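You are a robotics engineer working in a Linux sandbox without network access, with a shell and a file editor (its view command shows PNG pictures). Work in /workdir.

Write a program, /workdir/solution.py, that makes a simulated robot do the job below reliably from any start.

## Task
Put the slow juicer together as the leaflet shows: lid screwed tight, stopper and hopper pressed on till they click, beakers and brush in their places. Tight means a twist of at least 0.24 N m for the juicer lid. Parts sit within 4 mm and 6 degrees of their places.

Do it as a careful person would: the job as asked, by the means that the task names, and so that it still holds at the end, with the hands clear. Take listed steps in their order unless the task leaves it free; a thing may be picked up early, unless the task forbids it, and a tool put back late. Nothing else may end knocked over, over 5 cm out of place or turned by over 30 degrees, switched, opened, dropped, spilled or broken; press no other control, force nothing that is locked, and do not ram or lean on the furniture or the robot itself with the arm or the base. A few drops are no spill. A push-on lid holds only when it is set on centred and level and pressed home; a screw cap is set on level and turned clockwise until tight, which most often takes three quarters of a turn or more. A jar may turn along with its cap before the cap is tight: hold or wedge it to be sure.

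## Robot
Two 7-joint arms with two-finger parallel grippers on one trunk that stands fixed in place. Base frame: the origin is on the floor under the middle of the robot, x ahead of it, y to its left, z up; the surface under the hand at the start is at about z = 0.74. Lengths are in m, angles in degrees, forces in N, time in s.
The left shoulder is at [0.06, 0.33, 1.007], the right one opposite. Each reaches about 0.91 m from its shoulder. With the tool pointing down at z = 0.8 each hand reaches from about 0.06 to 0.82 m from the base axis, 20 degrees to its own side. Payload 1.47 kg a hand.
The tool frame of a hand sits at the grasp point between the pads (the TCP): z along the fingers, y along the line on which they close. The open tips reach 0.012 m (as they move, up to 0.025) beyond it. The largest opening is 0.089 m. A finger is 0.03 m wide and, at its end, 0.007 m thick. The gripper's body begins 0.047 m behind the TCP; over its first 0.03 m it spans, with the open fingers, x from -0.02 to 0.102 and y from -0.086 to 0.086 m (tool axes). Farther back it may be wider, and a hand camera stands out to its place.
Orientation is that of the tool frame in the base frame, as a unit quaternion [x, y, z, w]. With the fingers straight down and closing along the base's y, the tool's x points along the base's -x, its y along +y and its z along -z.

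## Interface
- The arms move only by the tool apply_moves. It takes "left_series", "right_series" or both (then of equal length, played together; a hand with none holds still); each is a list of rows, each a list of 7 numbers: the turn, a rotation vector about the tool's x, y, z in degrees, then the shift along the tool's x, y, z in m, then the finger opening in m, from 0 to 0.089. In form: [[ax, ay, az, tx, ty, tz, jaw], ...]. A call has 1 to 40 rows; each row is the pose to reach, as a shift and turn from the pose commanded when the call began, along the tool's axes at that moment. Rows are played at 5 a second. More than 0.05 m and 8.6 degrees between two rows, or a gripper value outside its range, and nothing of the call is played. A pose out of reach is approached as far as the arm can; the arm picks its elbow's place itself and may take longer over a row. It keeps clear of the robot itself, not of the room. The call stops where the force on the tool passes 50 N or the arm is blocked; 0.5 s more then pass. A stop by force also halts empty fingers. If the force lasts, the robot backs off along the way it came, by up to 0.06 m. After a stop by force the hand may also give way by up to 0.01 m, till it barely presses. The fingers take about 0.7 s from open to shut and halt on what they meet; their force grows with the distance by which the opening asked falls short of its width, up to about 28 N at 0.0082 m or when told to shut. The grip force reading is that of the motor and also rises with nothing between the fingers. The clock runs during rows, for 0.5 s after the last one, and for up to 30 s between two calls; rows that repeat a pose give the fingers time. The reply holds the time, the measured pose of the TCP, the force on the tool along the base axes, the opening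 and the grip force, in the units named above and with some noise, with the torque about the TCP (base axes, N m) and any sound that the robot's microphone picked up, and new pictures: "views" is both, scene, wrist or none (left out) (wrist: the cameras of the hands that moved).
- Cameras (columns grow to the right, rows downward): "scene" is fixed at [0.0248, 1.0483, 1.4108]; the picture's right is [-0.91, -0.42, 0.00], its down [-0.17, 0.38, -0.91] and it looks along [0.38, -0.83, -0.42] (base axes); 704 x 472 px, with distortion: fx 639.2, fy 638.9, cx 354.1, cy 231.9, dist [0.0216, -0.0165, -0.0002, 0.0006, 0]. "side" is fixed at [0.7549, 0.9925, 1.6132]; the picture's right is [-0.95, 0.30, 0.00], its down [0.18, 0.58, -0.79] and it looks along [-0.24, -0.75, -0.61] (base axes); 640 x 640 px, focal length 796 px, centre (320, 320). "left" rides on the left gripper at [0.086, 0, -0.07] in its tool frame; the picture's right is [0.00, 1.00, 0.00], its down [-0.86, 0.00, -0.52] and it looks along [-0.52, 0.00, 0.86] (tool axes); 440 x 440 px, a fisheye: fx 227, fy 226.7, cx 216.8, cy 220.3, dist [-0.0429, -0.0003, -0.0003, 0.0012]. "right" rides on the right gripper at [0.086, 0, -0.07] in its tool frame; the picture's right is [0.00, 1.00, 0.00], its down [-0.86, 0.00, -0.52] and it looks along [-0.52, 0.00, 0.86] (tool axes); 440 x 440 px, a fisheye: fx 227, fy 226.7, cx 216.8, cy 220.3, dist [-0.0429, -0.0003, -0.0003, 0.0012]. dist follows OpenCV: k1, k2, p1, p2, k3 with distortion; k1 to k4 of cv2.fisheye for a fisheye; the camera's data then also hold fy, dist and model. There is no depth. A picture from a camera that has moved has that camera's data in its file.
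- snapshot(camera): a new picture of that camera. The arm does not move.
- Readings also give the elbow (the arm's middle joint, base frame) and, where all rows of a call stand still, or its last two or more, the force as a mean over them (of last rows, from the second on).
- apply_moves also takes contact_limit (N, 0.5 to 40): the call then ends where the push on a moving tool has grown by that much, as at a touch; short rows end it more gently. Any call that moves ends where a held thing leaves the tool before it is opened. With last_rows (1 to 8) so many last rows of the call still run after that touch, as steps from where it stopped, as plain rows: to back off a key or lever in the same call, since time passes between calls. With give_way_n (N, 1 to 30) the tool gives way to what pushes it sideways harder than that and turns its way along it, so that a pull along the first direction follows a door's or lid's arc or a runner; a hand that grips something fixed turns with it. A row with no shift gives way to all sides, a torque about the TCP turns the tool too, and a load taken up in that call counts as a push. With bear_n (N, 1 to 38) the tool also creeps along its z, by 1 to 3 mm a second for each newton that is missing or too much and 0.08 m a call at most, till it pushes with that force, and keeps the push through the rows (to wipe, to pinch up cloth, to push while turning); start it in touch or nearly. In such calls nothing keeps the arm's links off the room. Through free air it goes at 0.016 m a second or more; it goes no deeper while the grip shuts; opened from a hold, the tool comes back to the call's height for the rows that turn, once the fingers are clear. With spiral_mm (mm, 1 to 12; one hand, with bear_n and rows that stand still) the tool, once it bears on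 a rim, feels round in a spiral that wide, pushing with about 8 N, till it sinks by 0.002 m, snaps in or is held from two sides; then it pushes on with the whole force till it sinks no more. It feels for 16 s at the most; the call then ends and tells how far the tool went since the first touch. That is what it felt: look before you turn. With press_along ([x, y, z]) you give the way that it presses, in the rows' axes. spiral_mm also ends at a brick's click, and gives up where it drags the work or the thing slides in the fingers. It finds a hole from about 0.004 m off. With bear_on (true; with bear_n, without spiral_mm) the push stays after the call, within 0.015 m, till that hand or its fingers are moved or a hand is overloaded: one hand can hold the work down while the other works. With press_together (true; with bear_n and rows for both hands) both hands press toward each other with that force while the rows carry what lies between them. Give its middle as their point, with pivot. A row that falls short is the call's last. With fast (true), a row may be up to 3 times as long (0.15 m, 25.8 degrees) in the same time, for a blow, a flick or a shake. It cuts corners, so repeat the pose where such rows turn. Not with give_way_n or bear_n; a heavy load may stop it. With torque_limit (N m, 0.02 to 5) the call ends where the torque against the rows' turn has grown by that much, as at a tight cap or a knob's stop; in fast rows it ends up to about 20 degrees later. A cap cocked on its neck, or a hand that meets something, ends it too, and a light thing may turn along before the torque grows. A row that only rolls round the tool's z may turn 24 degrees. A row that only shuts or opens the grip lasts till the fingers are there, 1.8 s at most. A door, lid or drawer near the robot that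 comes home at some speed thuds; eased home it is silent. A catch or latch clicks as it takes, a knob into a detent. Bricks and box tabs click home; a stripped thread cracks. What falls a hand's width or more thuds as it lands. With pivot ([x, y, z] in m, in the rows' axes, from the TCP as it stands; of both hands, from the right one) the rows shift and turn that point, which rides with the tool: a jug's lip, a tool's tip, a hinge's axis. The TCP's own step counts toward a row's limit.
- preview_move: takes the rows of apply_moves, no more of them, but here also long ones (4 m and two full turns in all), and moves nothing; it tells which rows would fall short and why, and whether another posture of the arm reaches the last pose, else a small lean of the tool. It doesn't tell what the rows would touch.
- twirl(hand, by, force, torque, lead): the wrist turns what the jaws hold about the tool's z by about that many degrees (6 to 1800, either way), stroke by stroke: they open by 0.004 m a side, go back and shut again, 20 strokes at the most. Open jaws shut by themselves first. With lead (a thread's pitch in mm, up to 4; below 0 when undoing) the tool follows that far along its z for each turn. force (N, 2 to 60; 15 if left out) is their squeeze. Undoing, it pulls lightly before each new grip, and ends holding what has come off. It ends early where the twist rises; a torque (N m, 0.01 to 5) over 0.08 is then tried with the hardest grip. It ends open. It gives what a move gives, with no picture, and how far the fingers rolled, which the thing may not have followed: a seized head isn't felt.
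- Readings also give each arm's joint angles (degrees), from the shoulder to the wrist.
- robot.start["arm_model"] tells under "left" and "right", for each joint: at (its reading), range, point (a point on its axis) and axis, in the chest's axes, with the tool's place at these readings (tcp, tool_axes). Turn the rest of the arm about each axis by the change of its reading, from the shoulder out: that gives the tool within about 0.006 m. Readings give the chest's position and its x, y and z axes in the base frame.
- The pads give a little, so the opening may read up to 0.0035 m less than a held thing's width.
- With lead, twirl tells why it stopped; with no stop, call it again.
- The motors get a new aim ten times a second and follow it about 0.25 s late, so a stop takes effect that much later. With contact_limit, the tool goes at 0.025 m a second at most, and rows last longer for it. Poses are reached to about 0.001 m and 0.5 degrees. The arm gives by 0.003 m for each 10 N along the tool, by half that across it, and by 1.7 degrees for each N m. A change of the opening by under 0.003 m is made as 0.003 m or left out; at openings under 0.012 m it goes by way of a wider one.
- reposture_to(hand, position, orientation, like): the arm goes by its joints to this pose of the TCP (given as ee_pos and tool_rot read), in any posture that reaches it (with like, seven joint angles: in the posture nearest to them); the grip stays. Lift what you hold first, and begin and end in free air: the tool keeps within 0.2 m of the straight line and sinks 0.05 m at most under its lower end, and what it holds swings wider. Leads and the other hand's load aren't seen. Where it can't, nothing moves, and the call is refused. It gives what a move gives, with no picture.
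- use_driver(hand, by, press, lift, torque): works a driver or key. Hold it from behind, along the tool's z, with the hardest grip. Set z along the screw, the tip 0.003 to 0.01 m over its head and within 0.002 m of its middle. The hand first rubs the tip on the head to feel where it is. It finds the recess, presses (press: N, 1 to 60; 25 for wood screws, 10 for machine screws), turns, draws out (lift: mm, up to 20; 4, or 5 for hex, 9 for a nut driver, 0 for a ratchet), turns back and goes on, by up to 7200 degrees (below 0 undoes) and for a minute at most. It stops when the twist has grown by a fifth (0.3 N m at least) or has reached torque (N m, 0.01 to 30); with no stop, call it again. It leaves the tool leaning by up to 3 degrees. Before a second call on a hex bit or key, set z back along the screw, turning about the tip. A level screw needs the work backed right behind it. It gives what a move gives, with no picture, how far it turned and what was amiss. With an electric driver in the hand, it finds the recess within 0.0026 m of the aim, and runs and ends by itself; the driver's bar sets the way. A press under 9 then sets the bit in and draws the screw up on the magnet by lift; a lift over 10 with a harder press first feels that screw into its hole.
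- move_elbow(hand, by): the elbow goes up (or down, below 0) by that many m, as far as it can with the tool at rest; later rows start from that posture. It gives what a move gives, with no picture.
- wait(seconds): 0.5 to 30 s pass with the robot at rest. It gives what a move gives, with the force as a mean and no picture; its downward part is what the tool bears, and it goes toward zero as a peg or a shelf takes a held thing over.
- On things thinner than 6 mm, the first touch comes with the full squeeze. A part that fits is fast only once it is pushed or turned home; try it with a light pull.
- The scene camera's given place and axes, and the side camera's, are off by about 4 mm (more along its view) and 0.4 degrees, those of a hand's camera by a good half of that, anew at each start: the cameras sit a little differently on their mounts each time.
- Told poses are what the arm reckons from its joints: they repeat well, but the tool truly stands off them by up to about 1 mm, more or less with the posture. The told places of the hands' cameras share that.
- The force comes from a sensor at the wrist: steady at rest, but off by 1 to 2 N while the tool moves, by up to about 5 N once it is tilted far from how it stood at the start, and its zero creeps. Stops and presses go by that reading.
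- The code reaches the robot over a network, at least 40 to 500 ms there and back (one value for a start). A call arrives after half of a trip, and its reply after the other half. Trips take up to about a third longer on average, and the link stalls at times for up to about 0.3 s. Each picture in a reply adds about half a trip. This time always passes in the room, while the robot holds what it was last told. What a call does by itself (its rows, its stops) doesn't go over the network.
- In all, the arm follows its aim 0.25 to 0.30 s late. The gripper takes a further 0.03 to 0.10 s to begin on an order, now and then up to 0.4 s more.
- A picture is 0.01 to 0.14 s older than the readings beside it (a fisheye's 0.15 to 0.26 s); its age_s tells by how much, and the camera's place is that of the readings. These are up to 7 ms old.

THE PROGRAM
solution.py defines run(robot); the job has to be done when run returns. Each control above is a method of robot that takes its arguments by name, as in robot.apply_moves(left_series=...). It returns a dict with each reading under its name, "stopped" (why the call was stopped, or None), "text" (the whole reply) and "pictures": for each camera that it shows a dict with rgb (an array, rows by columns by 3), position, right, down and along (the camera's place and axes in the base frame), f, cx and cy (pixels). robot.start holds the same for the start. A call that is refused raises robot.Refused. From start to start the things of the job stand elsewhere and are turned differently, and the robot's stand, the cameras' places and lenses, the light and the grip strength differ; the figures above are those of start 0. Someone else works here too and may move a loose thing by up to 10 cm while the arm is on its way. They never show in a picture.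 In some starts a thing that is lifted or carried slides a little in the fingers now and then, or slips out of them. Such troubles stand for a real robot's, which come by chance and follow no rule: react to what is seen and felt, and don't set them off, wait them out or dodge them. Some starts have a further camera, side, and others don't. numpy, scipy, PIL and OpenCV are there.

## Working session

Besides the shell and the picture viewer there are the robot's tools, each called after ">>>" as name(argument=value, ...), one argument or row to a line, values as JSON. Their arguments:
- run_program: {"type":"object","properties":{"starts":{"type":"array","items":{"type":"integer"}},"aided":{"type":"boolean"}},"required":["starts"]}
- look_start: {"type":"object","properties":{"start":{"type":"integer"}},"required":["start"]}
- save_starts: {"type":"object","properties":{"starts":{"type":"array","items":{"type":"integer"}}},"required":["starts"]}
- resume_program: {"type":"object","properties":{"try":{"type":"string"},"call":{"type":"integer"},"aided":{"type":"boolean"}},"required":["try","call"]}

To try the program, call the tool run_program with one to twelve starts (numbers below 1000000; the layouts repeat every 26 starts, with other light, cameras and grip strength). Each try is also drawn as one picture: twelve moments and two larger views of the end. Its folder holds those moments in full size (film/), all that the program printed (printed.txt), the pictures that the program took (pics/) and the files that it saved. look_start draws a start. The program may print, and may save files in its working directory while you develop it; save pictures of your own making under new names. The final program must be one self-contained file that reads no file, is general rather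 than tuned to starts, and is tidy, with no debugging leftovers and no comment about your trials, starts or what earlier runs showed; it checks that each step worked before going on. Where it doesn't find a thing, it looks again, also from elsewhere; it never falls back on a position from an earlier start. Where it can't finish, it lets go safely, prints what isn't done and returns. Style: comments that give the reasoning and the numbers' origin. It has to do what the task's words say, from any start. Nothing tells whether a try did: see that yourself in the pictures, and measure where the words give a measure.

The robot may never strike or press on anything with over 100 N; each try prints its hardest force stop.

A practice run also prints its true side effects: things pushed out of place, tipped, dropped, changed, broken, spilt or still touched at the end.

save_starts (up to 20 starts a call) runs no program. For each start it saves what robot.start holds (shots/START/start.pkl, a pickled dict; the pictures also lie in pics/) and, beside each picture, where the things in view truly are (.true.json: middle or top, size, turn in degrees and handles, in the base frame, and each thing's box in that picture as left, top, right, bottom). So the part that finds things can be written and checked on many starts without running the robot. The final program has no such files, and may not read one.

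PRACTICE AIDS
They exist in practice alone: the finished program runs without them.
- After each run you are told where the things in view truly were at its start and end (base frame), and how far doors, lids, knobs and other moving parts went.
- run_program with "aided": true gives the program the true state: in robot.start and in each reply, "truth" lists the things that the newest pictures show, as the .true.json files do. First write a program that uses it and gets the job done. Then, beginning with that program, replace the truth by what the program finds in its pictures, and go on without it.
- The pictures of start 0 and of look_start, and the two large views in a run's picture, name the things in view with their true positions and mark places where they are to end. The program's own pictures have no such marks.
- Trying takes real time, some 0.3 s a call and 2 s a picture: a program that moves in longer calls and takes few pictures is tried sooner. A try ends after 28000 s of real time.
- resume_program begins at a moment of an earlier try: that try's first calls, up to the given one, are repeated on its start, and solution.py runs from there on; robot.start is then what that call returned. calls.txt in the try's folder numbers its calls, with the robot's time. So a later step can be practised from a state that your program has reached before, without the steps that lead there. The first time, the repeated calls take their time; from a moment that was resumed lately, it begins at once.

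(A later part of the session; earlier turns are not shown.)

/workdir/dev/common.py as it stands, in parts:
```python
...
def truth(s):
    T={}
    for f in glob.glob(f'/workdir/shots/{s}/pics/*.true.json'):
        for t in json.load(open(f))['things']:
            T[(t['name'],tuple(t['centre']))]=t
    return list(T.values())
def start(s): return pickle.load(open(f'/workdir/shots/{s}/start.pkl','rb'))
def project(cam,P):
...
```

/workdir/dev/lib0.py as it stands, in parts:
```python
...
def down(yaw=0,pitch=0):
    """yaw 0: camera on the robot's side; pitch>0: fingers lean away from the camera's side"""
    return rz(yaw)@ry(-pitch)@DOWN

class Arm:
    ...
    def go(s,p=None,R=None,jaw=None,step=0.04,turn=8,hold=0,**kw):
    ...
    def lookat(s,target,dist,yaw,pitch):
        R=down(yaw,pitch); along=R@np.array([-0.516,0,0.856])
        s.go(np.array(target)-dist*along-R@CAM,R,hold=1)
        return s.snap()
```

```bash
cd /workdir; ls runs/004_start5 runs/004_start5/*/; cut -c1-260 runs/004_start5/printed.txt | head -40; head -5 runs/004_start5/calls.txt | cut -c1-300
```

```text
runs/004_start5:
calls.txt
film
film.png
pics
printed.txt
solution.py

runs/004_start5/film/:
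00_0s.png
01_0s.png
02_6s.png
03_6s.png
04_12s.png
05_12s.png
06_18s.png
07_18s.png
08_24s.png
09_24s.png
10_27s.png
11_27s.png

runs/004_start5/pics/:
000_left.json
000_left.png
000_right.json
000_right.png
000_scene.json
000_scene.png
000_side.json
000_side.png
005_right.json
005_right.png
007_right.json
007_right.png
009_right.json
009_right.png
011_right.json
011_right.png
013_right.json
013_right.png
016_right.json
016_right.png
018_right.json
018_right.png
020_right.json
020_right.png
022_right.json
022_right.png
025_right.json
025_right.png
027_right.json
027_right.png
029_right.json
029_right.png
031_right.json
031_right.png
034_right.json
034_right.png
036_right.json
036_right.png
t=1.9 left p=[0.3499 0.4497 1.0998] err=0.4 F=[ 0.2 -0.6  0. ] T=[ 0.08  0.04 -0.01] w=0.0888 g=0.2 q=[  55.  -56.  -43.  120.  -35.  104. -122.] {} ["left joints allow a turn about the tool's z of: [100.0, -360.0]"]
time: 1.9
left_ee_pos: [0.3499, 0.4497, 1.0998]
left_tool_rot: [-0.342, 0.94, -0.002, -0.002]
left_wrist_force: [0.2, -0.6, 0.0]
left_torque: [0.08, 0.04, -0.01]
left_width: 0.0888
left_gripper_force: 0.2
left_joint angles: [55.4, -56.1, -42.7, 120.5, -35.1, 104.1, -121.5]
left_elbow: [-0.037, 0.5331, 1.2021]
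right_ee_pos: [0.3787, -0.1, 1.0608]
right_tool_rot: [0.001, 1.0, 0.0, 0.0]
right_wrist_force: [-0.1, 0.0, 0.5]
right_torque: [0.0, -0.01, 0.0]
right_width: 0.0888
right_gripper_force: 0.0
right_joint angles: [47.8, -17.0, -10.2, 118.6, -3.1, 78.2, -141.3]
right_elbow: [0.043, -0.3628, 1.3022]
left joints allow a turn about the tool's z of: [100.0, -360.0]
chest position: [-0.0002, -0.0, 1.007]
chest axes: [[1.0, 0.0001, 0.0], [-0.0001, 1.0, 0.0001], [0.0, -0.0001, 1.0]]
t=3.7 right p=[ 0.6007 -0.1497  1.0994] err=1.0 F=[ 0.1 -0.2  0.4] T=[0.05 0.01 0.01] w=0.0888 g=0.0 q=[  33.   22.  -20.   68.    7.   92. -166.] {} ["right joints allow a turn about the tool's z of: [360.0, -10.0]"]
t=6.0 right p=[ 0.8075 -0.1713  1.0195] err=101.4 F=[-0.5 -0.2  0.3] T=[ 0.02 -0.05  0.03] w=0.0888 g=0.1 q=[  16.   63.  -18.   18.   12.   80. -170.] {} ['right hand out of reach, approached as far as the arm can: row 7 (row 7: the arm is stretched; short by
t=7.2 right p=[ 0.8105 -0.1685  1.0184] err=119.4 F=[-0.3  0.2  0.3] T=[-0.03 -0.02 -0.01] w=0.0888 g=0.0 q=[  17.   60.  -15.   25.   10.   76. -169.] {} ['right hand out of reach, approached as far as the arm can: row 1 (row 1: the arm is stretched; short by
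t=8.3 right p=[ 0.8109 -0.1662  1.0174] err=171.3 F=[-0.2  0.   0.1] T=[-0.01 -0.02  0.01] w=0.0888 g=0.0 q=[  17.   60.  -15.   24.   10.   76. -169.] {} ['right hand out of reach, approached as far as the arm can: row 1 (row 1: the arm is stretched; short by
t=9.4 right p=[ 0.8111 -0.1627  1.0157] err=233.5 F=[-0.1  0.   0. ] T=[ 0.   -0.01  0.01] w=0.0888 g=0.0 q=[  17.   60.  -13.   25.    8.   75. -168.] {} ['right hand out of reach, approached as far as the arm can: row 1 (row 1: the arm is stretched; short by
t=10.6 right p=[ 0.811  -0.1598  1.0148] err=305.3 F=[-0.3 -0.1  0.1] T=[ 0.02 -0.03  0.01] w=0.0888 g=0.1 q=[  17.   61.  -13.   23.    7.   76. -168.] {} ['right hand out of reach, approached as far as the arm can: row 1 (row 1: the arm is stretched; short b
t=11.9 right p=[ 0.8109 -0.1511  1.0112] err=302.3 F=[-0.2  0.1  0. ] T=[-0.02 -0.01  0.  ] w=0.0888 g=0.0 q=[  16.   65.  -10.   16.    4.   78. -166.] {} ['right hand out of reach, approached as far as the arm can: row 1 (row 1: the arm is stretched; short b
t=13.3 right p=[ 0.8131 -0.1347  1.0019] err=210.9 F=[-0.4  0.2  0.1] T=[-0.02 -0.04  0.01] w=0.0888 g=0.1 q=[  18.   60.   -8.   28.    1.   71. -165.] {} ['right hand out of reach, approached as far as the arm can: row 1 (row 1: the arm is stretched; short b
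t=14.6 right p=[ 0.8169 -0.1238  0.992 ] err=134.5 F=[-0.5  0.  -0.2] T=[ 0.01 -0.07  0.01] w=0.0888 g=0.1 q=[  19.   62.   -8.   25.    1.   71. -164.] {} ['right hand out of reach, approached as far as the arm can: row 1 (row 1: the arm is stretched; short b
t=16.3 right p=[ 0.8387 -0.1112  0.9474] err=43.2 F=[0.  0.1 0. ] T=[-0.02  0.02  0.01] w=0.0888 g=0.1 q=[  19.   70.   -8.   19.    0.   66. -162.] {} ['right hand out of reach, approached as far as the arm can: row 2 (row 2: the arm is stretched; short by 0.
t=18.3 right p=[ 0.8602 -0.1806  0.9113] err=0.7 F=[-0.3  0.1 -0.1] T=[-0.02 -0.04 -0.01] w=0.0888 g=0.0 q=[  15.   60.   -8.   46.    1.   46. -167.] {} ["right joints allow a turn about the tool's z of: [360.0, -10.0]"]
t=19.9 right p=[ 0.8237 -0.1798  0.8426] err=0.3 F=[-0.3  0.   0.1] T=[ 0.   -0.02  0.01] w=0.0888 g=0.1 q=[  17.   55.   -7.   64.    0.   36. -166.] {} ["right joints allow a turn about the tool's z of: [360.0, -20.0]"]
t=21.5 right p=[ 0.8235 -0.0997  0.843 ] err=0.4 F=[-0.4  0.1  0. ] T=[ 0.   -0.05  0.01] w=0.0888 g=0.1 q=[  22.   62.   -8.   51.   -2.   43. -159.] {} ["right joints allow a turn about the tool's z of: [350.0, -20.0]"]
t=23.1 right p=[ 0.8224 -0.0428  0.8424] err=17.8 F=[-0.4  0.2  0.4] T=[-0.02 -0.03  0.  ] w=0.0888 g=0.1 q=[  25.   77.   -8.   23.   -3.   57. -154.] {} ['right hand out of reach, approached as far as the arm can: row 2 (row 2: the arm is stretched; short by
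t=24.2 right p=[ 0.8223 -0.0419  0.8426] err=91.9 F=[-0.6  0.1  0. ] T=[-0.01 -0.08  0.  ] w=0.0888 g=0.1 q=[  25.   77.   -8.   23.   -3.   57. -154.] {} ['right hand out of reach, approached as far as the arm can: row 1 (row 1: the arm is stretched; short by
t=25.3 right p=[ 0.8211 -0.0393  0.843 ] err=169.3 F=[-0.1 -0.1 -0.3] T=[ 0.01 -0.02  0.02] w=0.0888 g=0.0 q=[  25.   76.   -8.   24.   -3.   56. -154.] {} ['right hand out of reach, approached as far as the arm can: row 1 (row 1: the arm is stretched; short b
t=26.6 right p=[ 0.7941 -0.032   0.8952] err=227.6 F=[-0.3  0.2 -0.3] T=[-0.03 -0.05  0.01] w=0.0888 g=0.0 q=[  26.   72.   -7.   22.   -1.   68. -155.] {} ['right hand out of reach, approached as far as the arm can: row 2 (row 2: the arm is stretched; short b
1 1.9 s apply_moves
2 3.7 s apply_moves
3 6.0 s apply_moves
4 6.2 s snapshot
5 7.2 s apply_moves
```

View /workdir/runs/004_start5/film.png

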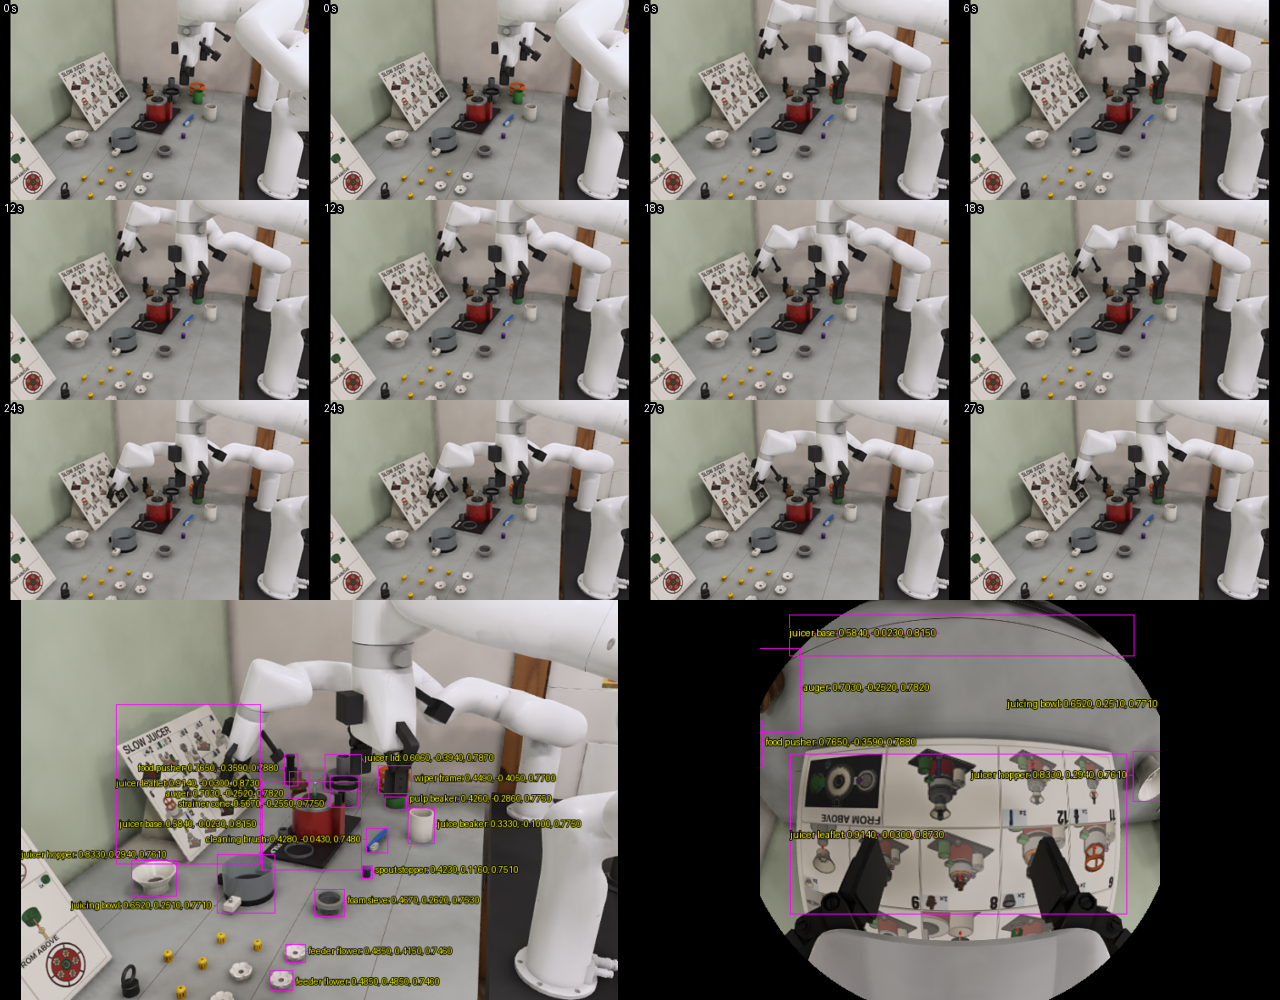

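```bash
cd /workdir; cat dev/lib0.py > solution.py; cat >> solution.py <<'E'
def view(A,target,dist,yaw,pitch):
    A.lookat(target,dist,yaw,pitch)
def run(robot):
    L=Arm(robot,'left'); R=Arm(robot,'right')
    R.go([0.4,-0.4,1.1],down(-40))
    L.go([0.55,0.2,1.05],down(0,30))
    for k,v in enumerate([0.72,0.44,0.17]):
        ys=[0.13,0.05,-0.025]
        for y in (ys if k%2==0 else ys[::-1]):
            L.lookat([0.815+0.15*v,y,0.742+0.26*v],0.165,-8,[56,45,33][k])
    L.go([0.7,0.1,1.05],down(0,30))
    L.go([0.35,0.45,1.1],down(40))
    R.go([0.55,-0.2,1.05],down(0,30))
    for k,v in enumerate([0.72,0.44]):
        ys=[-0.18,-0.10]
        for y in (ys if k%2==0 else ys[::-1]):
            R.lookat([0.815+0.15*v,y,0.742+0.26*v],0.16,3,[56,45,33][k])
    R.go([0.7,-0.2,1.05],down(0,30))
E
```

```text
(no output)
```

>>> run_program(
  starts=[5],
)

```text
start 5: the program ran to its end; ended at 38 s after 32 calls; force stops 0; side effects: none; picture: runs/005_start5/film.png
truly, at the start (base frame, m): juicer base middle [0.584, -0.023, 0.815], turned 85.0 degrees; juice beaker middle [0.333, -0.1, 0.775], turned 53.0 degrees; pulp beaker middle [0.426, -0.286, 0.775], turned 108.0 degrees; foam sieve middle [0.467, 0.262, 0.753], turned 28.0 degrees; juicing bowl middle [0.652, 0.251, 0.771], turned -95.0 degrees; wiper frame middle [0.449, -0.405, 0.77], turned -156.0 degrees; strainer cone middle [0.567, -0.255, 0.775], turned -108.0 degrees; auger middle [0.703, -0.252, 0.782], turned -99.0 degrees; food pusher middle [0.765, -0.359, 0.788], turned -115.0 degrees; cleaning brush middle [0.428, -0.043, 0.748], turned -6.0 degrees; spout stopper middle [0.423, 0.116, 0.751], turned 51.0 degrees; juicer lid middle [0.606, -0.394, 0.787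], turned -83.0 degrees; juicer hopper middle [0.833, 0.294, 0.761], turned -77.0 degrees; feeder flower middle [0.485, 0.415, 0.746], turned -44.0 degrees; bee guard middle [0.555, 0.415, 0.748], turned 90.0 degrees; feeder flower middle [0.485, 0.485, 0.746], turned -67.0 degrees
truly, at the end (base frame, m): juicer base middle [0.584, -0.023, 0.815], turned 85.0 degrees; juice beaker middle [0.333, -0.1, 0.775], turned 53.0 degrees; pulp beaker middle [0.426, -0.286, 0.775], turned 108.0 degrees; foam sieve middle [0.467, 0.262, 0.753], turned 28.0 degrees; juicing bowl middle [0.652, 0.251, 0.771], turned -95.0 degrees; wiper frame middle [0.449, -0.405, 0.77], turned -156.0 degrees; strainer cone middle [0.567, -0.255, 0.775], turned -108.0 degrees; auger middle [0.703, -0.252, 0.782], turned -99.0 degrees; food pusher middle [0.765, -0.359, 0.788], turned -115.0 degrees; cleaning brush middle [0.428, -0.043, 0.748], turned -6.0 degrees; spout stopper middle [0.423, 0.116, 0.751], turned 51.0 degrees; juicer lid middle [0.606, -0.394, 0.787], turned -83.0 degrees; juicer hopper middle [0.833, 0.294, 0.761], turned -77.0 degrees; juicer leaflet middle [0.914, -0.03, 0.873], turned -90.0 degrees; feeder flower middle [0.485, 0.415, 0.746], turned -44.0 degrees; feeder flower middle [0.485, 0.485, 0.746], turned -67.0 degrees
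8456] err=0.8 F=[ 0.3 -0.2  0. ] T=[0.03 0.03 0.  ] w=0.0888 g=0.1 q=[ 166.  -89.  -89.   65. -113.   68. -133.] {} ["left joints allow a turn about the tool's z of: [40.0, -320.0]", 'stops so far: 1']
t=19.2 left p=[0.8032 0.007  0.846 ] err=26.7 F=[0.3 0.2 0.2] T=[-0.01  0.04 -0.03] w=0.0888 g=0.2 q=[ 176.  -88.  -90.   55. -112.   68. -133.] {} ['left hand out of reach, approached as far as the arm can: row 2 (row 2: joint 1 at its end (1 is at the shoulder); short by 0.026 m and 0.0 degrees)', "left joints allow a turn about the tool's z of: [40.0, -310.0]", 'stops so far: 1']
t=21.5 left p=[0.6992 0.0999 1.0488] err=1.4 F=[ 0.2  0.2 -0.3] T=[-0.02 -0.03 -0.01] w=0.0888 g=0.2 q=[ 152.  -71.  -74.   84.  -98.   92. -123.] {} ["left joints allow a turn about the tool's z of: [50.0, -300.0]", 'stops so far: 1']
t=24.8 left p=[0.3488 0.4503 1.0973] err=3.0 F=[ 0.3  0.2 -0.2] T=[-0.04  0.05  0.  ] w=0.0888 g=0.0 q=[ 90. -84. -36. 117. -53. 132. -95.] {} ["left joints allow a turn about the tool's z of: [100.0, -330.0]", 'stops so far: 1']
t=26.5 right p=[ 0.5498 -0.1991  1.0505] err=1.0 F=[-0.2  0.4  0.2] T=[-0.05 -0.01 -0.01] w=0.0888 g=0.1 q=[  34.  -14.  -15.  128.  -21.   39. -148.] {} ["right joints allow a turn about the tool's z of: [360.0, -30.0]", 'stops so far: 1']
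t=29.4 right p=[ 0.8684 -0.1833  0.9687] err=1.4 F=[-0.5  0.4 -0.1] T=[-0.05 -0.03 -0.04] w=0.0888 g=0.1 q=[  18.   47.  -12.   77.  -14.    2. -155.] {} ["right joints allow a turn about the tool's z of: [360.0, -50.0]", 'stops so far: 1']
t=31.8 right p=[ 0.8698 -0.1043  0.9695] err=1.5 F=[-0.4  0.1  0. ] T=[-0.04 -0.01 -0.01] w=0.0888 g=0.1 q=[  27.   52.  -18.   68.  -15.    8. -147.] {} ["right joints allow a turn about the tool's z of: [360.0, -50.0]", 'stops so far: 1']
t=33.4 right p=[ 0.8357 -0.1026  0.9058] err=0.6 F=[-0.6  0.4  0. ] T=[-0.04 -0.04 -0.01] w=0.0888 g=0.1 q=[  25.   50.  -11.   74.  -14.   14. -150.] {} ["right joints allow a turn about the tool's z of: [360.0, -50.0]", 'stops so far: 1']
t=35.6 right p=[ 0.8358 -0.1827  0.9059] err=0.6 F=[-0.5  0.2  0. ] T=[-0.04 -0.03 -0.01] w=0.0888 g=0.1 q=[  15.   45.   -6.   82.  -14.    9. -157.] {} ["right joints allow a turn about the tool's z of: [360.0, -40.0]", 'stops so far: 1']
t=38.4 right p=[ 0.7002 -0.1995  1.0483] err=1.8 F=[-0.3  0.2  0. ] T=[-0.03 -0.02  0.  ] w=0.0888 g=0.0 q=[  13.   14.    0.   98.  -10.   40. -161.] {} ["right joints allow a turn about the tool's z of: [360.0, -20.0]", 'stops so far: 1']
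```

```bash
cd /workdir; cut -c1-360 runs/005_start5/printed.txt | head -12; cat >> dev/common.py <<'E'
def loadpics(run,cams=('left','right')):
    out=[]
    for f in sorted(glob.glob(f'/workdir/runs/{run}*/pics/*.png')):
        if not any(f.endswith(c+'.png') for c in cams): continue
        c=json.load(open(f[:-4]+'.json'))
        for k in ('position','right','down','along'): c[k]=np.array(c[k])
        c['rgb']=cv2.imread(f)[...,::-1].copy(); c['file']=f; c['name']=f.split('/')[-1][:-4]
        out.append(c)
    return out
E
python3 - <<'E'
import sys; sys.path.insert(0,'dev')
from common import *
P=loadpics('004')+loadpics('005')
P=[p for p in P if not p['name'].startswith('000')]
res=0.00022
u=np.arange(0.175,-0.235,-res); v=np.arange(0.29,0,-res)
U,V=np.meshgrid(u,v)
X=np.stack([0.817+0.5*V,U,0.742+0.866*V],-1).astype(np.float32)
best=np.full(U.shape,1e9); out=np.zeros(U.shape+(3,),np.uint8)
for p in P:
    uv=project(p,X).astype(np.float32)
    d=np.linalg.norm(X-p['position'],axis=-1)
    bad=(uv[...,1]>320)|((uv[...,1]>235)&(abs(uv[...,0]-220)>80))
    sc=d*(1+np.hypot(uv[...,0]-220,uv[...,1]-220)/200)+bad*10
    im=cv2.remap(p['rgb'],uv[...,0],uv[...,1],cv2.INTER_CUBIC)
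    m=sc<best; out[m]=im[m]; best[m]=sc[m]
cv2.imwrite('v/a.png',out[...,::-1])
E
```

```text
t=2.4 right p=[ 0.3883 -0.2305  1.0766] err=171.5 F=[-0.1  0.1 -0.1] T=[-0.01 -0.02  0.01] w=0.0888 g=0.1 q=[  34.  -27.  -14.  124.   -6.   83. -140.] {} ["right joints allow a turn about the tool's z of: [360.0, -40.0]", 'the right forearm leant on something, up to 18 N', 'stops so far: 1', 'stopped in row 5 (right hand): the arm was blocked (forearm on so
t=4.1 left p=[0.55   0.1993 1.0506] err=0.9 F=[ 0.5 -0.1  0.3] T=[0.01 0.07 0.01] w=0.0888 g=0.0 q=[  88.  -31.  -59.  125.  -51.   53. -128.] {} ["left joints allow a turn about the tool's z of: [50.0, -320.0]", 'stops so far: 1']
t=6.9 left p=[0.865  0.1373 0.9697] err=0.9 F=[ 0.3  0.2 -0.1] T=[-0.01 -0.01 -0.03] w=0.0888 g=0.1 q=[ 164.  -58. -132.   67.  -90.   25. -122.] {} ["left joints allow a turn about the tool's z of: [50.0, -300.0]", 'stops so far: 1']
t=8.6 left p=[0.8651 0.0577 0.9696] err=0.5 F=[ 0.5  0.  -0.1] T=[ 0.    0.02 -0.02] w=0.0888 g=0.1 q=[ 175.  -63. -131.   57.  -91.   32. -121.] {} ["left joints allow a turn about the tool's z of: [50.0, -290.0]", 'stops so far: 1']
t=10.1 left p=[0.8652 0.0154 0.9699] err=32.2 F=[ 0.5  0.6 -0.2] T=[-0.03  0.   -0.07] w=0.0888 g=0.1 q=[ 176.  -83.  -92.   51. -124.   52. -128.] {} ['left hand out of reach, approached as far as the arm can: row 2 (row 2: joint 1 at its end (1 is at the shoulder); short by 0.032 m and 0.0 degrees)', "left joints allow a turn about the tool's z of: [50.0, 
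t=11.2 left p=[0.8591 0.01   0.9604] err=65.9 F=[0.5 0.1 0. ] T=[ 0.    0.03 -0.03] w=0.0888 g=0.2 q=[ 175.  -85.  -88.   52. -127.   55. -129.] {} ['left hand out of reach, approached as far as the arm can: row 1 (row 1: joint 1 at its end (1 is at the shoulder); short by 0.027 m and 4.0 degrees)', "left joints allow a turn about the tool's z of: [50.0, -30
t=12.8 left p=[0.8317 0.0567 0.9066] err=0.8 F=[0.5 0.4 0.4] T=[-0.02  0.06 -0.04] w=0.0888 g=0.0 q=[ 164.  -86.  -89.   66. -121.   61. -129.] {} ["left joints allow a turn about the tool's z of: [50.0, -320.0]", 'stops so far: 1']
t=14.4 left p=[0.8316 0.1371 0.9064] err=1.0 F=[ 0.4  0.  -0.3] T=[ 0.    0.01 -0.02] w=0.0888 g=0.0 q=[ 152.  -87.  -88.   76. -120.   60. -132.] {} ["left joints allow a turn about the tool's z of: [40.0, -320.0]", 'stops so far: 1']
t=16.0 left p=[0.8027 0.1352 0.8458] err=0.6 F=[ 0.3  0.1 -0.1] T=[ 0.    0.02 -0.02] w=0.0888 g=0.0 q=[ 153.  -89.  -89.   75. -112.   66. -135.] {} ["left joints allow a turn about the tool's z of: [40.0, -320.0]", 'stops so far: 1']
t=17.7 left p=[0.8029 0.0554 0.8456] err=0.8 F=[ 0.3 -0.2  0. ] T=[0.03 0.03 0.  ] w=0.0888 g=0.1 q=[ 166.  -89.  -89.   65. -113.   68. -133.] {} ["left joints allow a turn about the tool's z of: [40.0, -320.0]", 'stops so far: 1']
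t=19.2 left p=[0.8032 0.007  0.846 ] err=26.7 F=[0.3 0.2 0.2] T=[-0.01  0.04 -0.03] w=0.0888 g=0.2 q=[ 176.  -88.  -90.   55. -112.   68. -133.] {} ['left hand out of reach, approached as far as the arm can: row 2 (row 2: joint 1 at its end (1 is at the shoulder); short by 0.026 m and 0.0 degrees)', "left joints allow a turn about the tool's z of: [40.0, -31
t=21.5 left p=[0.6992 0.0999 1.0488] err=1.4 F=[ 0.2  0.2 -0.3] T=[-0.02 -0.03 -0.01] w=0.0888 g=0.2 q=[ 152.  -71.  -74.   84.  -98.   92. -123.] {} ["left joints allow a turn about the tool's z of: [50.0, -300.0]", 'stops so far: 1']
```

View /workdir/v/a.png

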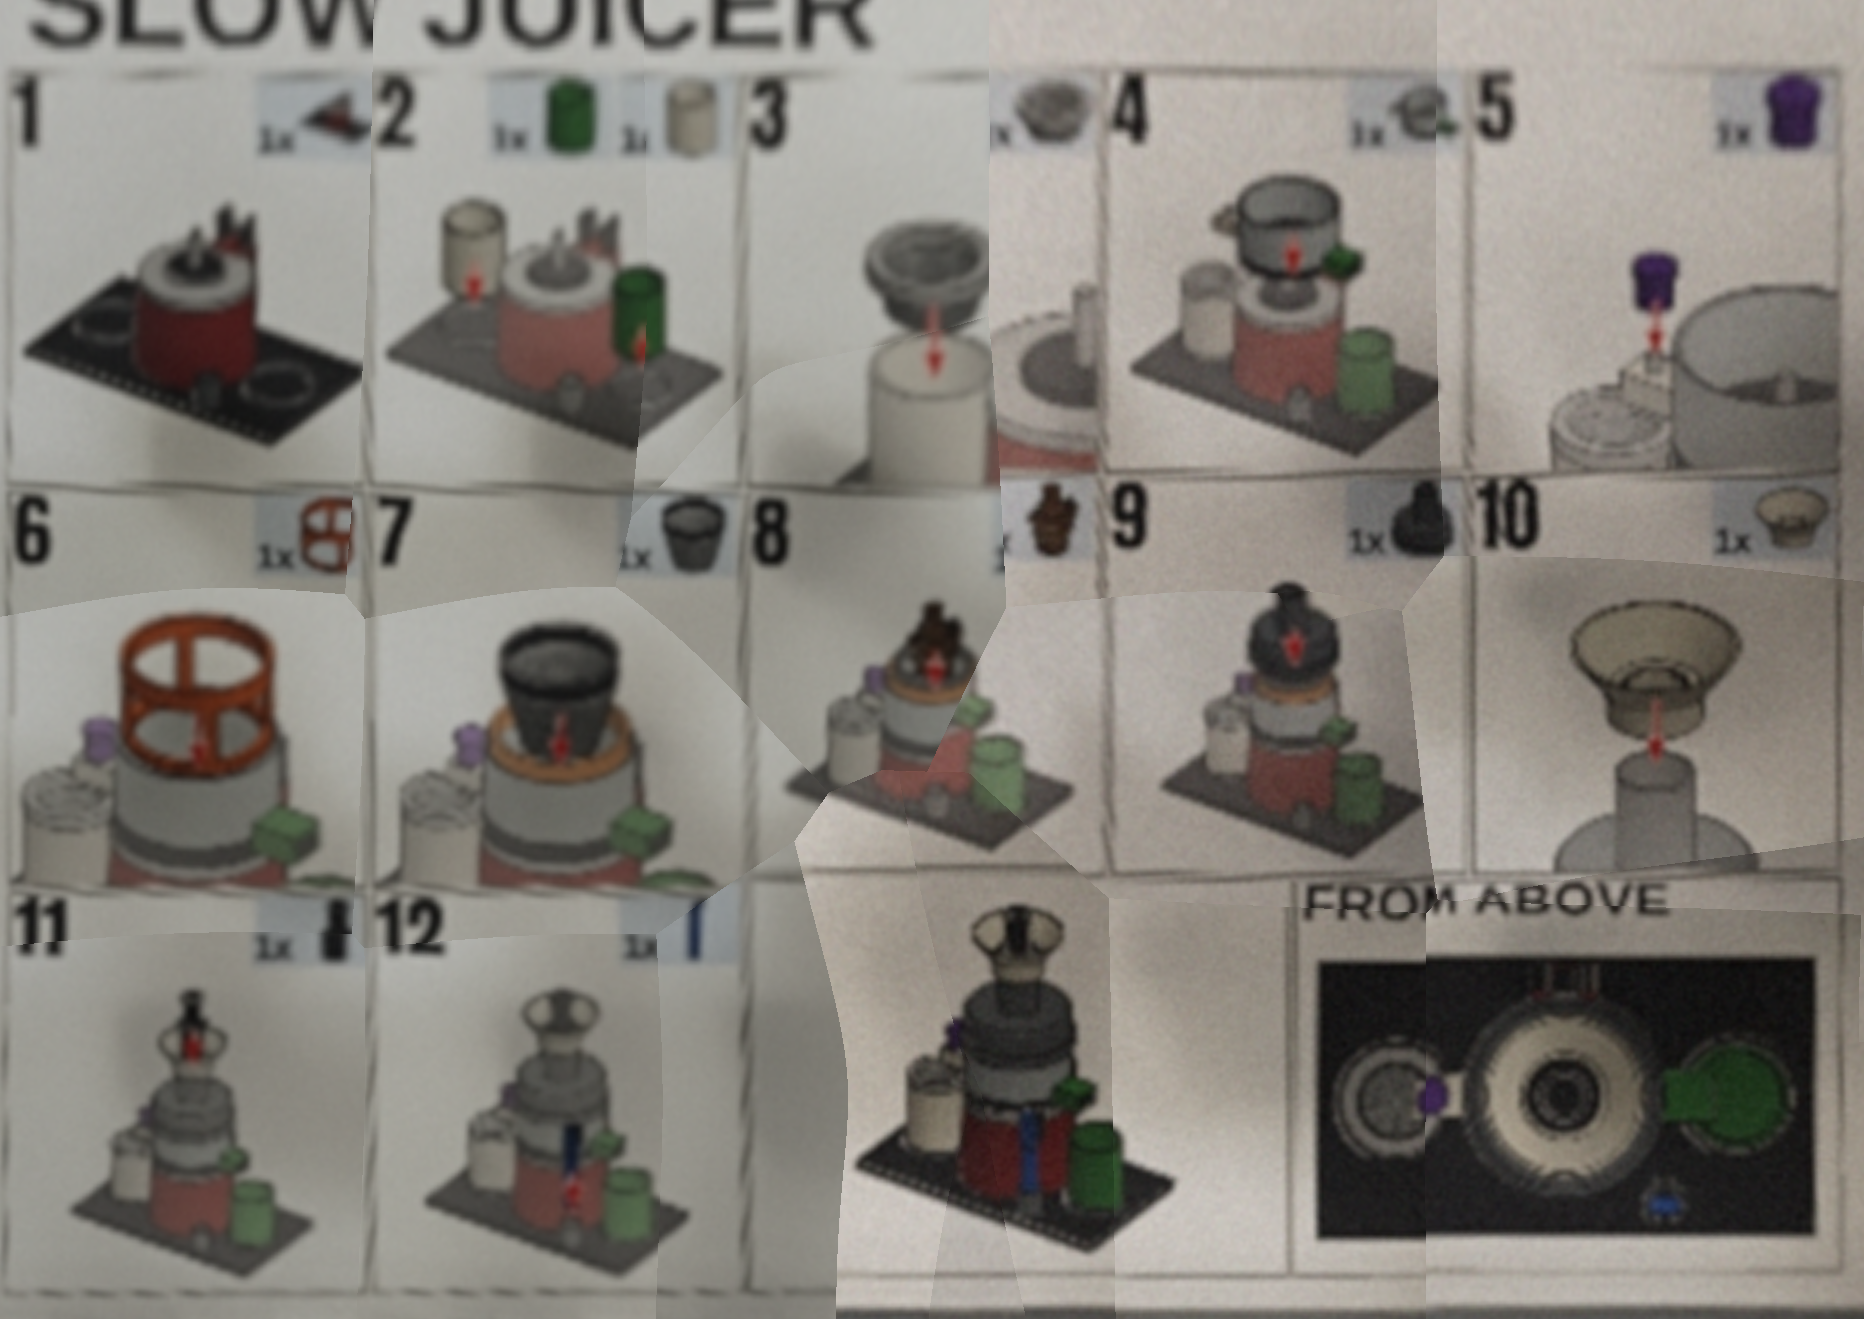

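```bash
cd /workdir; head -1 runs/005_start5/printed.txt; ls runs/005_start5/film; python3 - <<'E'
import sys; sys.path.insert(0,'dev')
from common import *
ims=[start(s)['pictures']['side']['rgb'][...,::-1] for s in (9,13,15,18,22,14)]
cv2.imwrite('v/a.png',np.vstack([np.hstack(ims[i*3:i*3+3]) for i in range(2)]))
for s in range(26):
    d=start(s); print(s,d['right_joint angles'],d['right_elbow'],d['left_joint angles'],d['left_elbow'])
E
```

```text
t=2.4 right p=[ 0.3883 -0.2305  1.0766] err=171.5 F=[-0.1  0.1 -0.1] T=[-0.01 -0.02  0.01] w=0.0888 g=0.1 q=[  34.  -27.  -14.  124.   -6.   83. -140.] {} ["right joints allow a turn about the tool's z of: [360.0, -40.0]", 'the right forearm leant on something, up to 18 N', 'stops so far: 1', 'stopped in row 5 (right hand): the arm was blocked (forearm on something outside); the commanded pose is now the measured one']
00_0s.png
01_7s.png
02_7s.png
03_13s.png
04_18s.png
05_18s.png
06_25s.png
07_25s.png
08_32s.png
09_38s.png
10_38s.png
11_38s.png
0 [46.5, -23.6, -11.7, 120.8, -4.7, 82.4, -143.6] [0.019, -0.388, 1.296] [37.2, -24.2, -17.0, 129.4, -7.2, 74.1, -156.4] [0.0102, 0.387, 1.295]
1 [47.1, -18.1, -10.1, 119.1, -3.2, 78.8, -141.9] [0.038, -0.367, 1.302] [70.2, -21.9, -40.9, 123.2, -14.8, 74.1, -144.4] [0.0681, 0.4101, 1.2941]
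2 [50.3, -13.2, -35.5, 120.3, -8.0, 70.7, -161.8] [0.0671, -0.3691, 1.3021] [74.5, -21.3, -42.6, 115.7, -14.4, 80.6, -143.7] [0.075, 0.407, 1.2941]
3 [44.4, -24.8, -10.4, 121.2, -4.4, 83.3, -144.6] [0.0119, -0.3898, 1.2949] [39.0, -17.5, -14.8, 120.2, -4.5, 76.9, -154.1] [0.0369, 0.366, 1.302]
4 [59.6, -17.0, -32.0, 122.5, -9.3, 72.3, -148.4] [0.0618, -0.381, 1.3002] [70.9, -28.7, -29.4, 116.0, -13.3, 89.5, -135.0] [0.0511, 0.433, 1.286]
5 [47.8, -17.0, -10.2, 118.6, -3.1, 78.2, -141.3] [0.043, -0.3628, 1.3022] [81.8, -45.0, -45.8, 124.3, -30.7, 90.4, -134.5] [0.0711, 0.5148, 1.2401]
6 [59.8, -21.9, -21.1, 116.3, -7.6, 84.3, -139.0] [0.0439, -0.3952, 1.297] [49.5, -23.9, -13.9, 117.1, -5.6, 86.3, -142.8] [0.022, 0.3931, 1.295]
7 [35.5, -31.6, -6.7, 120.6, -3.5, 90.8, -150.3] [-0.0248, -0.398, 1.2842] [61.1, -23.8, -22.4, 118.4, -8.9, 83.8, -138.6] [0.042, 0.4039, 1.295]
8 [36.6, -15.4, -23.7, 122.2, -6.4, 72.1, -164.3] [0.0471, -0.3659, 1.302] [59.8, -22.4, -20.9, 112.0, -7.8, 89.0, -139.4] [0.0429, 0.397, 1.2971]
9 [38.8, -26.3, -6.9, 120.5, -3.0, 85.7, -147.1] [-0.001, -0.3869, 1.293] [39.8, -14.2, -13.8, 116.0, -3.4, 78.0, -152.9] [0.0511, 0.354, 1.304]
10 [56.6, -16.9, -28.3, 114.7, -8.0, 80.4, -149.3] [0.0577, -0.3781, 1.3012] [76.9, -42.8, -41.0, 118.4, -26.6, 95.7, -138.4] [0.0551, 0.503, 1.249]
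11 [54.9, -18.5, -28.3, 122.0, -8.9, 74.7, -149.7] [0.052, -0.3841, 1.3] [36.8, -15.9, -12.1, 116.5, -3.4, 79.0, -154.1] [0.0421, 0.3571, 1.3031]
12 [56.5, -15.0, -27.8, 113.6, -7.1, 79.8, -149.3] [0.0631, -0.3691, 1.302] [36.5, -19.2, -14.1, 126.9, -4.8, 71.8, -155.4] [0.0291, 0.3689, 1.3001]
13 [62.3, -31.8, -24.1, 120.3, -12.5, 89.1, -138.2] [0.0261, -0.44, 1.2811] [39.8, -14.1, -14.0, 119.0, -3.5, 74.8, -152.8] [0.051, 0.354, 1.3042]
14 [54.6, -39.7, -29.9, 122.9, -18.6, 92.8, -150.2] [-0.007, -0.4691, 1.2611] [52.4, -19.7, -14.7, 115.1, -5.0, 84.1, -141.0] [0.0391, 0.379, 1.3001]
15 [63.6, -31.1, -24.9, 120.1, -12.6, 88.6, -137.8] [0.031, -0.4389, 1.282] [4.1, 9.1, 25.3, 98.4, -4.0, 73.5, -149.7] [0.1513, 0.3009, 1.2891]
16 [46.4, -21.7, -11.0, 120.2, -4.1, 81.2, -143.1] [0.025, -0.3812, 1.298] [37.4, -20.9, -14.8, 117.6, -5.3, 82.7, -155.8] [0.0229, 0.3751, 1.299]
17 [38.4, -27.5, -7.1, 118.7, -3.4, 88.7, -147.9] [-0.0061, -0.3899, 1.2911] [62.0, -11.5, -31.6, 112.4, -6.1, 77.5, -147.7] [0.0769, 0.3558, 1.3031]
18 [34.8, -33.5, -7.0, 121.7, -3.8, 91.6, -151.2] [-0.0332, -0.4029, 1.28] [39.6, -18.4, -4.1, 116.5, -1.2, 81.9, -144.1] [0.0289, 0.3599, 1.3019]
19 [72.6, -18.0, -60.4, 116.5, -16.3, 73.3, -161.8] [0.0839, -0.4068, 1.294] [50.1, -16.0, -11.8, 117.3, -3.4, 78.4, -140.4] [0.0481, 0.361, 1.303]
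20 [59.6, -11.1, -29.9, 116.4, -5.7, 73.2, -148.1] [0.0771, -0.3529, 1.3029] [58.8, -16.7, -30.1, 114.8, -8.4, 79.9, -148.7] [0.062, 0.3779, 1.301]
21 [36.6, -20.9, -14.9, 127.2, -5.5, 73.1, -155.8] [0.022, -0.375, 1.2989] [51.3, -18.1, -13.4, 113.7, -4.1, 83.9, -140.9] [0.043, 0.371, 1.3011]
22 [64.6, -39.2, -37.0, 126.5, -22.4, 86.8, -144.4] [0.023, -0.481, 1.2609] [28.2, -3.8, 2.8, 110.4, 0.2, 73.4, -149.0] [0.0879, 0.3119, 1.3029]
23 [55.0, -14.8, -27.1, 119.5, -7.0, 73.9, -149.4] [0.0628, -0.368, 1.3021] [61.5, -25.8, -22.7, 115.1, -9.6, 88.9, -138.8] [0.0381, 0.4138, 1.292]
24 [54.8, -18.8, -28.3, 123.0, -9.2, 73.9, -149.8] [0.0509, -0.386, 1.2991] [36.1, -17.0, -12.7, 126.1, -3.9, 70.5, -154.8] [0.037, 0.3608, 1.302]
25 [49.9, -14.5, -35.2, 120.4, -8.8, 71.9, -161.9] [0.063, -0.374, 1.301] [61.3, -18.9, -32.4, 115.7, -10.1, 80.4, -147.9] [0.0591, 0.39, 1.2989]
```

View /workdir/v/a.png

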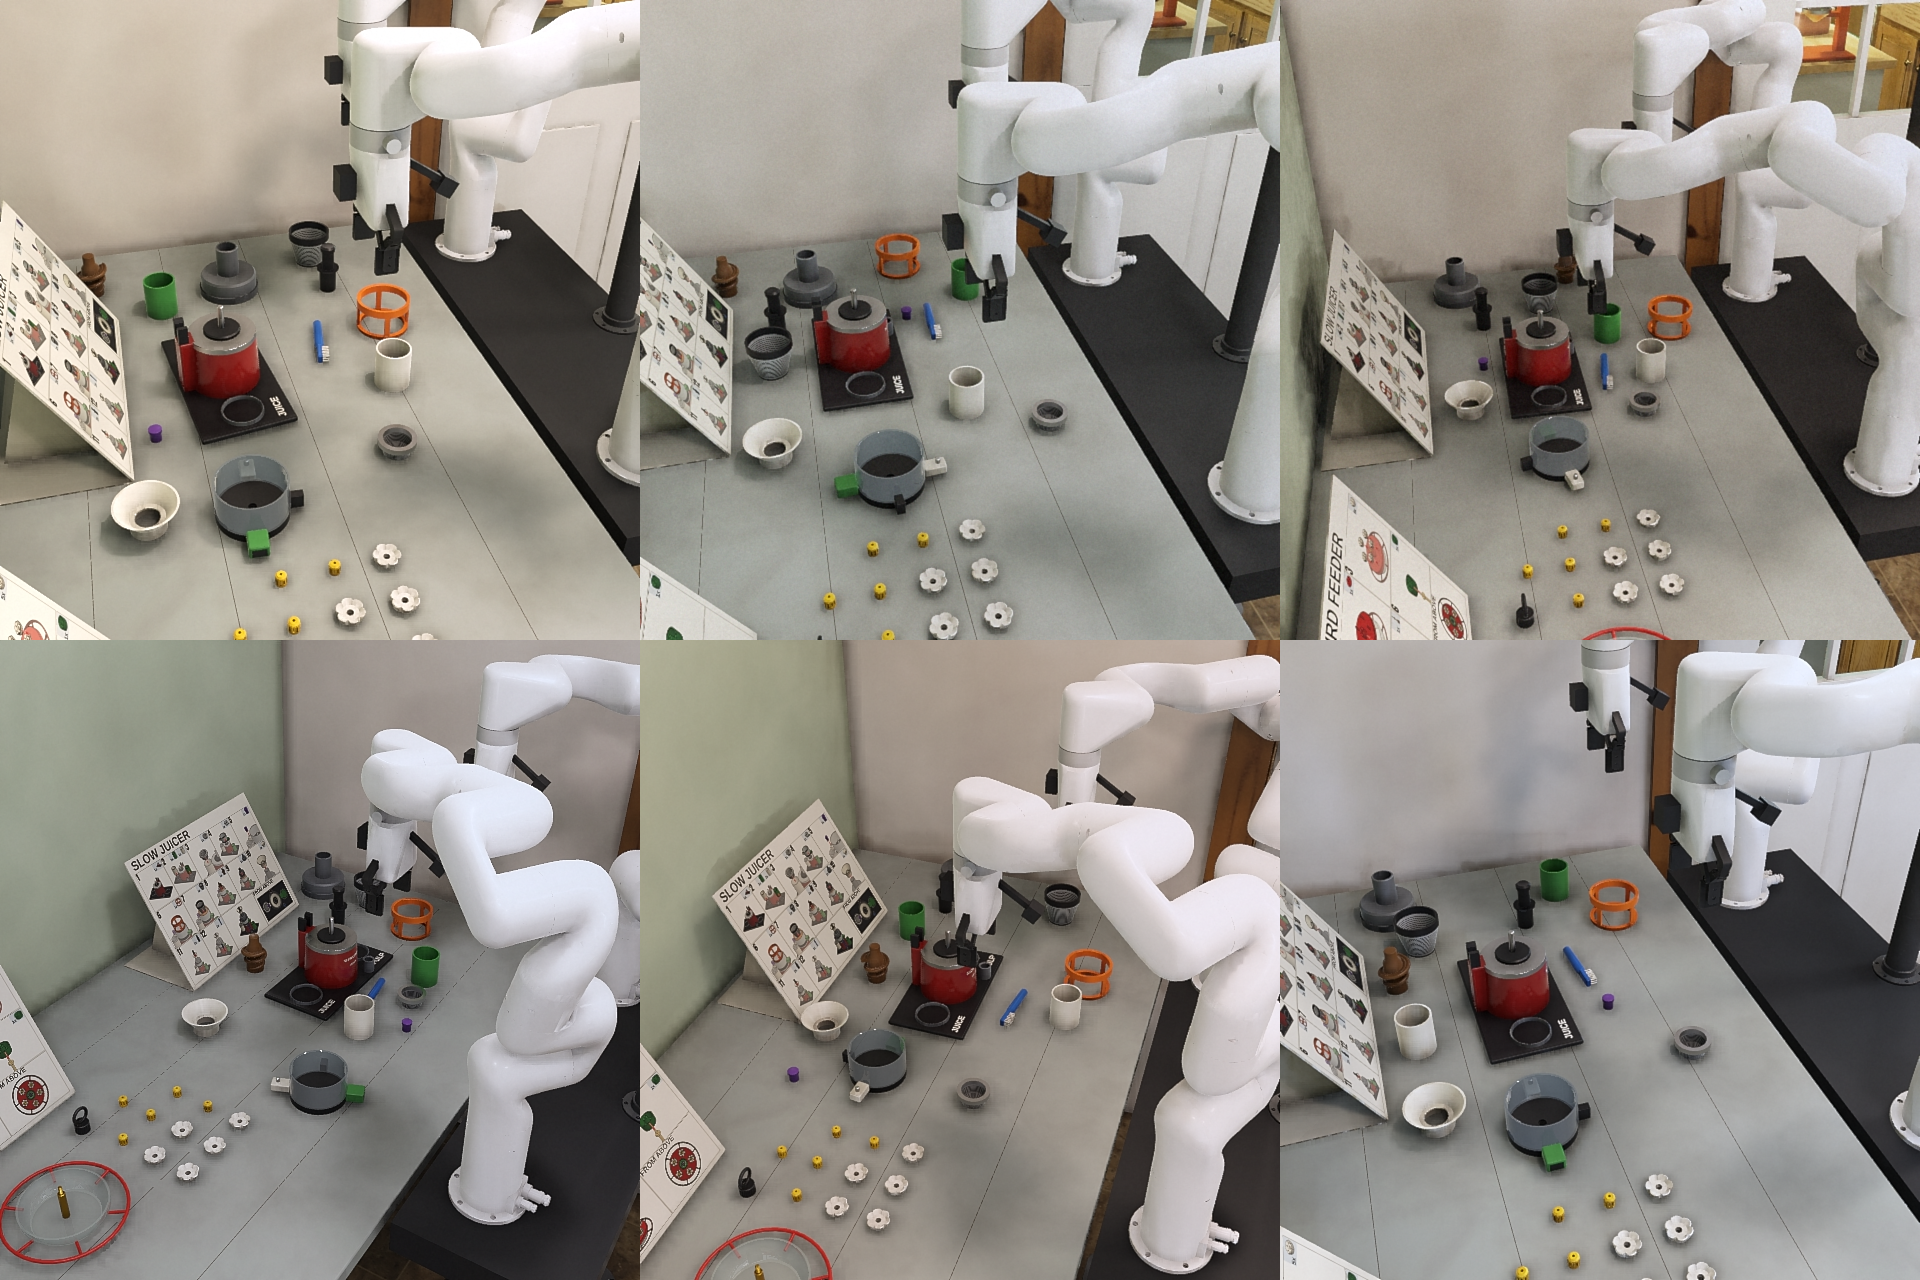

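```bash
cd /workdir; cat >> dev/common.py <<'E'
def topview(cam,z=0.74,x0=-0.1,x1=1.2,y0=-0.8,y1=0.7,res=0.002,grid=0.1):
    xs=np.arange(x1,x0,-res); ys=np.arange(y1,y0,-res)
    Y,X=np.meshgrid(ys,xs); uv=project(cam,np.stack([X,Y,np.full_like(X,z)],-1)).astype(np.float32)
    im=cv2.remap(cam['rgb'],uv[...,0],uv[...,1],cv2.INTER_CUBIC)[...,::-1].copy()
    if grid:
        for x in np.arange(np.ceil(x0/grid)*grid,x1,grid):
            r=int(round((x1-x)/res)); cv2.line(im,(0,r),(im.shape[1],r),(0,200,200),1); cv2.putText(im,f'{x:.2f}',(0,r-2),0,0.4,(0,255,255))
        for y in np.arange(np.ceil(y0/grid)*grid,y1,grid):
            r=int(round((y1-y)/res)); cv2.line(im,(r,0),(r,im.shape[0]),(0,200,200),1); cv2.putText(im,f'{y:.2f}',(r+1,10),0,0.4,(0,255,255))
    return im
def sheet(ims,n,name='v/a.png'):
    h=max(i.shape[0] for i in ims); w=max(i.shape[1] for i in ims)
    ims=[cv2.copyMakeBorder(i,0,h-i.shape[0],0,w-i.shape[1],0) for i in ims]
    while len(ims)%n: ims.append(np.zeros_like(ims[0]))
    cv2.imwrite('/workdir/'+name,np.vstack([np.hstack(ims[i:i+n]) for i in range(0,len(ims),n)]))
E
python3 - <<'E'
import sys; sys.path.insert(0,'dev')
from common import *
sheet([topview(start(s)['pictures'][c],y1=0.3) for c in ('side','right') for s in (0,5,14)],3)
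for s in range(26):
    print(s,[t['centre'][:2] for t in truth(s) if 'feeder' in t['name'] or 'bee' in t['name']], round(min(t['centre'][1]-t['size'][0]/2 for t in truth(s) if 'base' not in t['name']),3))
E
```

```text
0 [[0.485, 0.415], [0.555, 0.415], [0.485, 0.485]] -0.477
1 [[0.485, 0.415], [0.555, 0.415], [0.625, 0.415]] -0.419
2 [[0.485, 0.415], [0.555, 0.415], [0.625, 0.415]] -0.447
3 [[0.485, 0.415], [0.555, 0.415], [0.625, 0.415]] -0.429
4 [] -0.471
5 [[0.485, 0.415], [0.555, 0.415], [0.485, 0.485]] -0.453
6 [] -0.473
7 [] -0.435
8 [] -0.45
9 [[0.485, 0.415], [0.555, 0.415], [0.625, 0.415]] -0.4
10 [[0.485, 0.415], [0.555, 0.415], [0.485, 0.485]] -0.463
11 [[0.485, 0.415], [0.555, 0.415], [0.625, 0.415]] -0.467
12 [[0.485, 0.415], [0.555, 0.415], [0.485, 0.485]] -0.464
13 [[0.485, 0.315], [0.555, 0.315], [0.485, 0.385]] -0.485
14 [[0.485, 0.315], [0.555, 0.315]] -0.522
15 [[0.555, 0.365], [0.485, 0.365], [0.625, 0.365]] -0.494
16 [[0.485, 0.415], [0.555, 0.415], [0.485, 0.485]] -0.424
17 [[0.485, 0.415], [0.555, 0.415]] -0.458
18 [] -0.431
19 [[0.485, 0.365]] -0.501
20 [[0.485, 0.415], [0.555, 0.415], [0.625, 0.415]] -0.475
21 [] -0.437
22 [[0.485, 0.315], [0.555, 0.315], [0.625, 0.315]] -0.583
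23 [] -0.433
24 [[0.485, 0.415], [0.555, 0.415], [0.625, 0.415]] -0.451
25 [[0.485, 0.415], [0.555, 0.415], [0.625, 0.415]] -0.491
```

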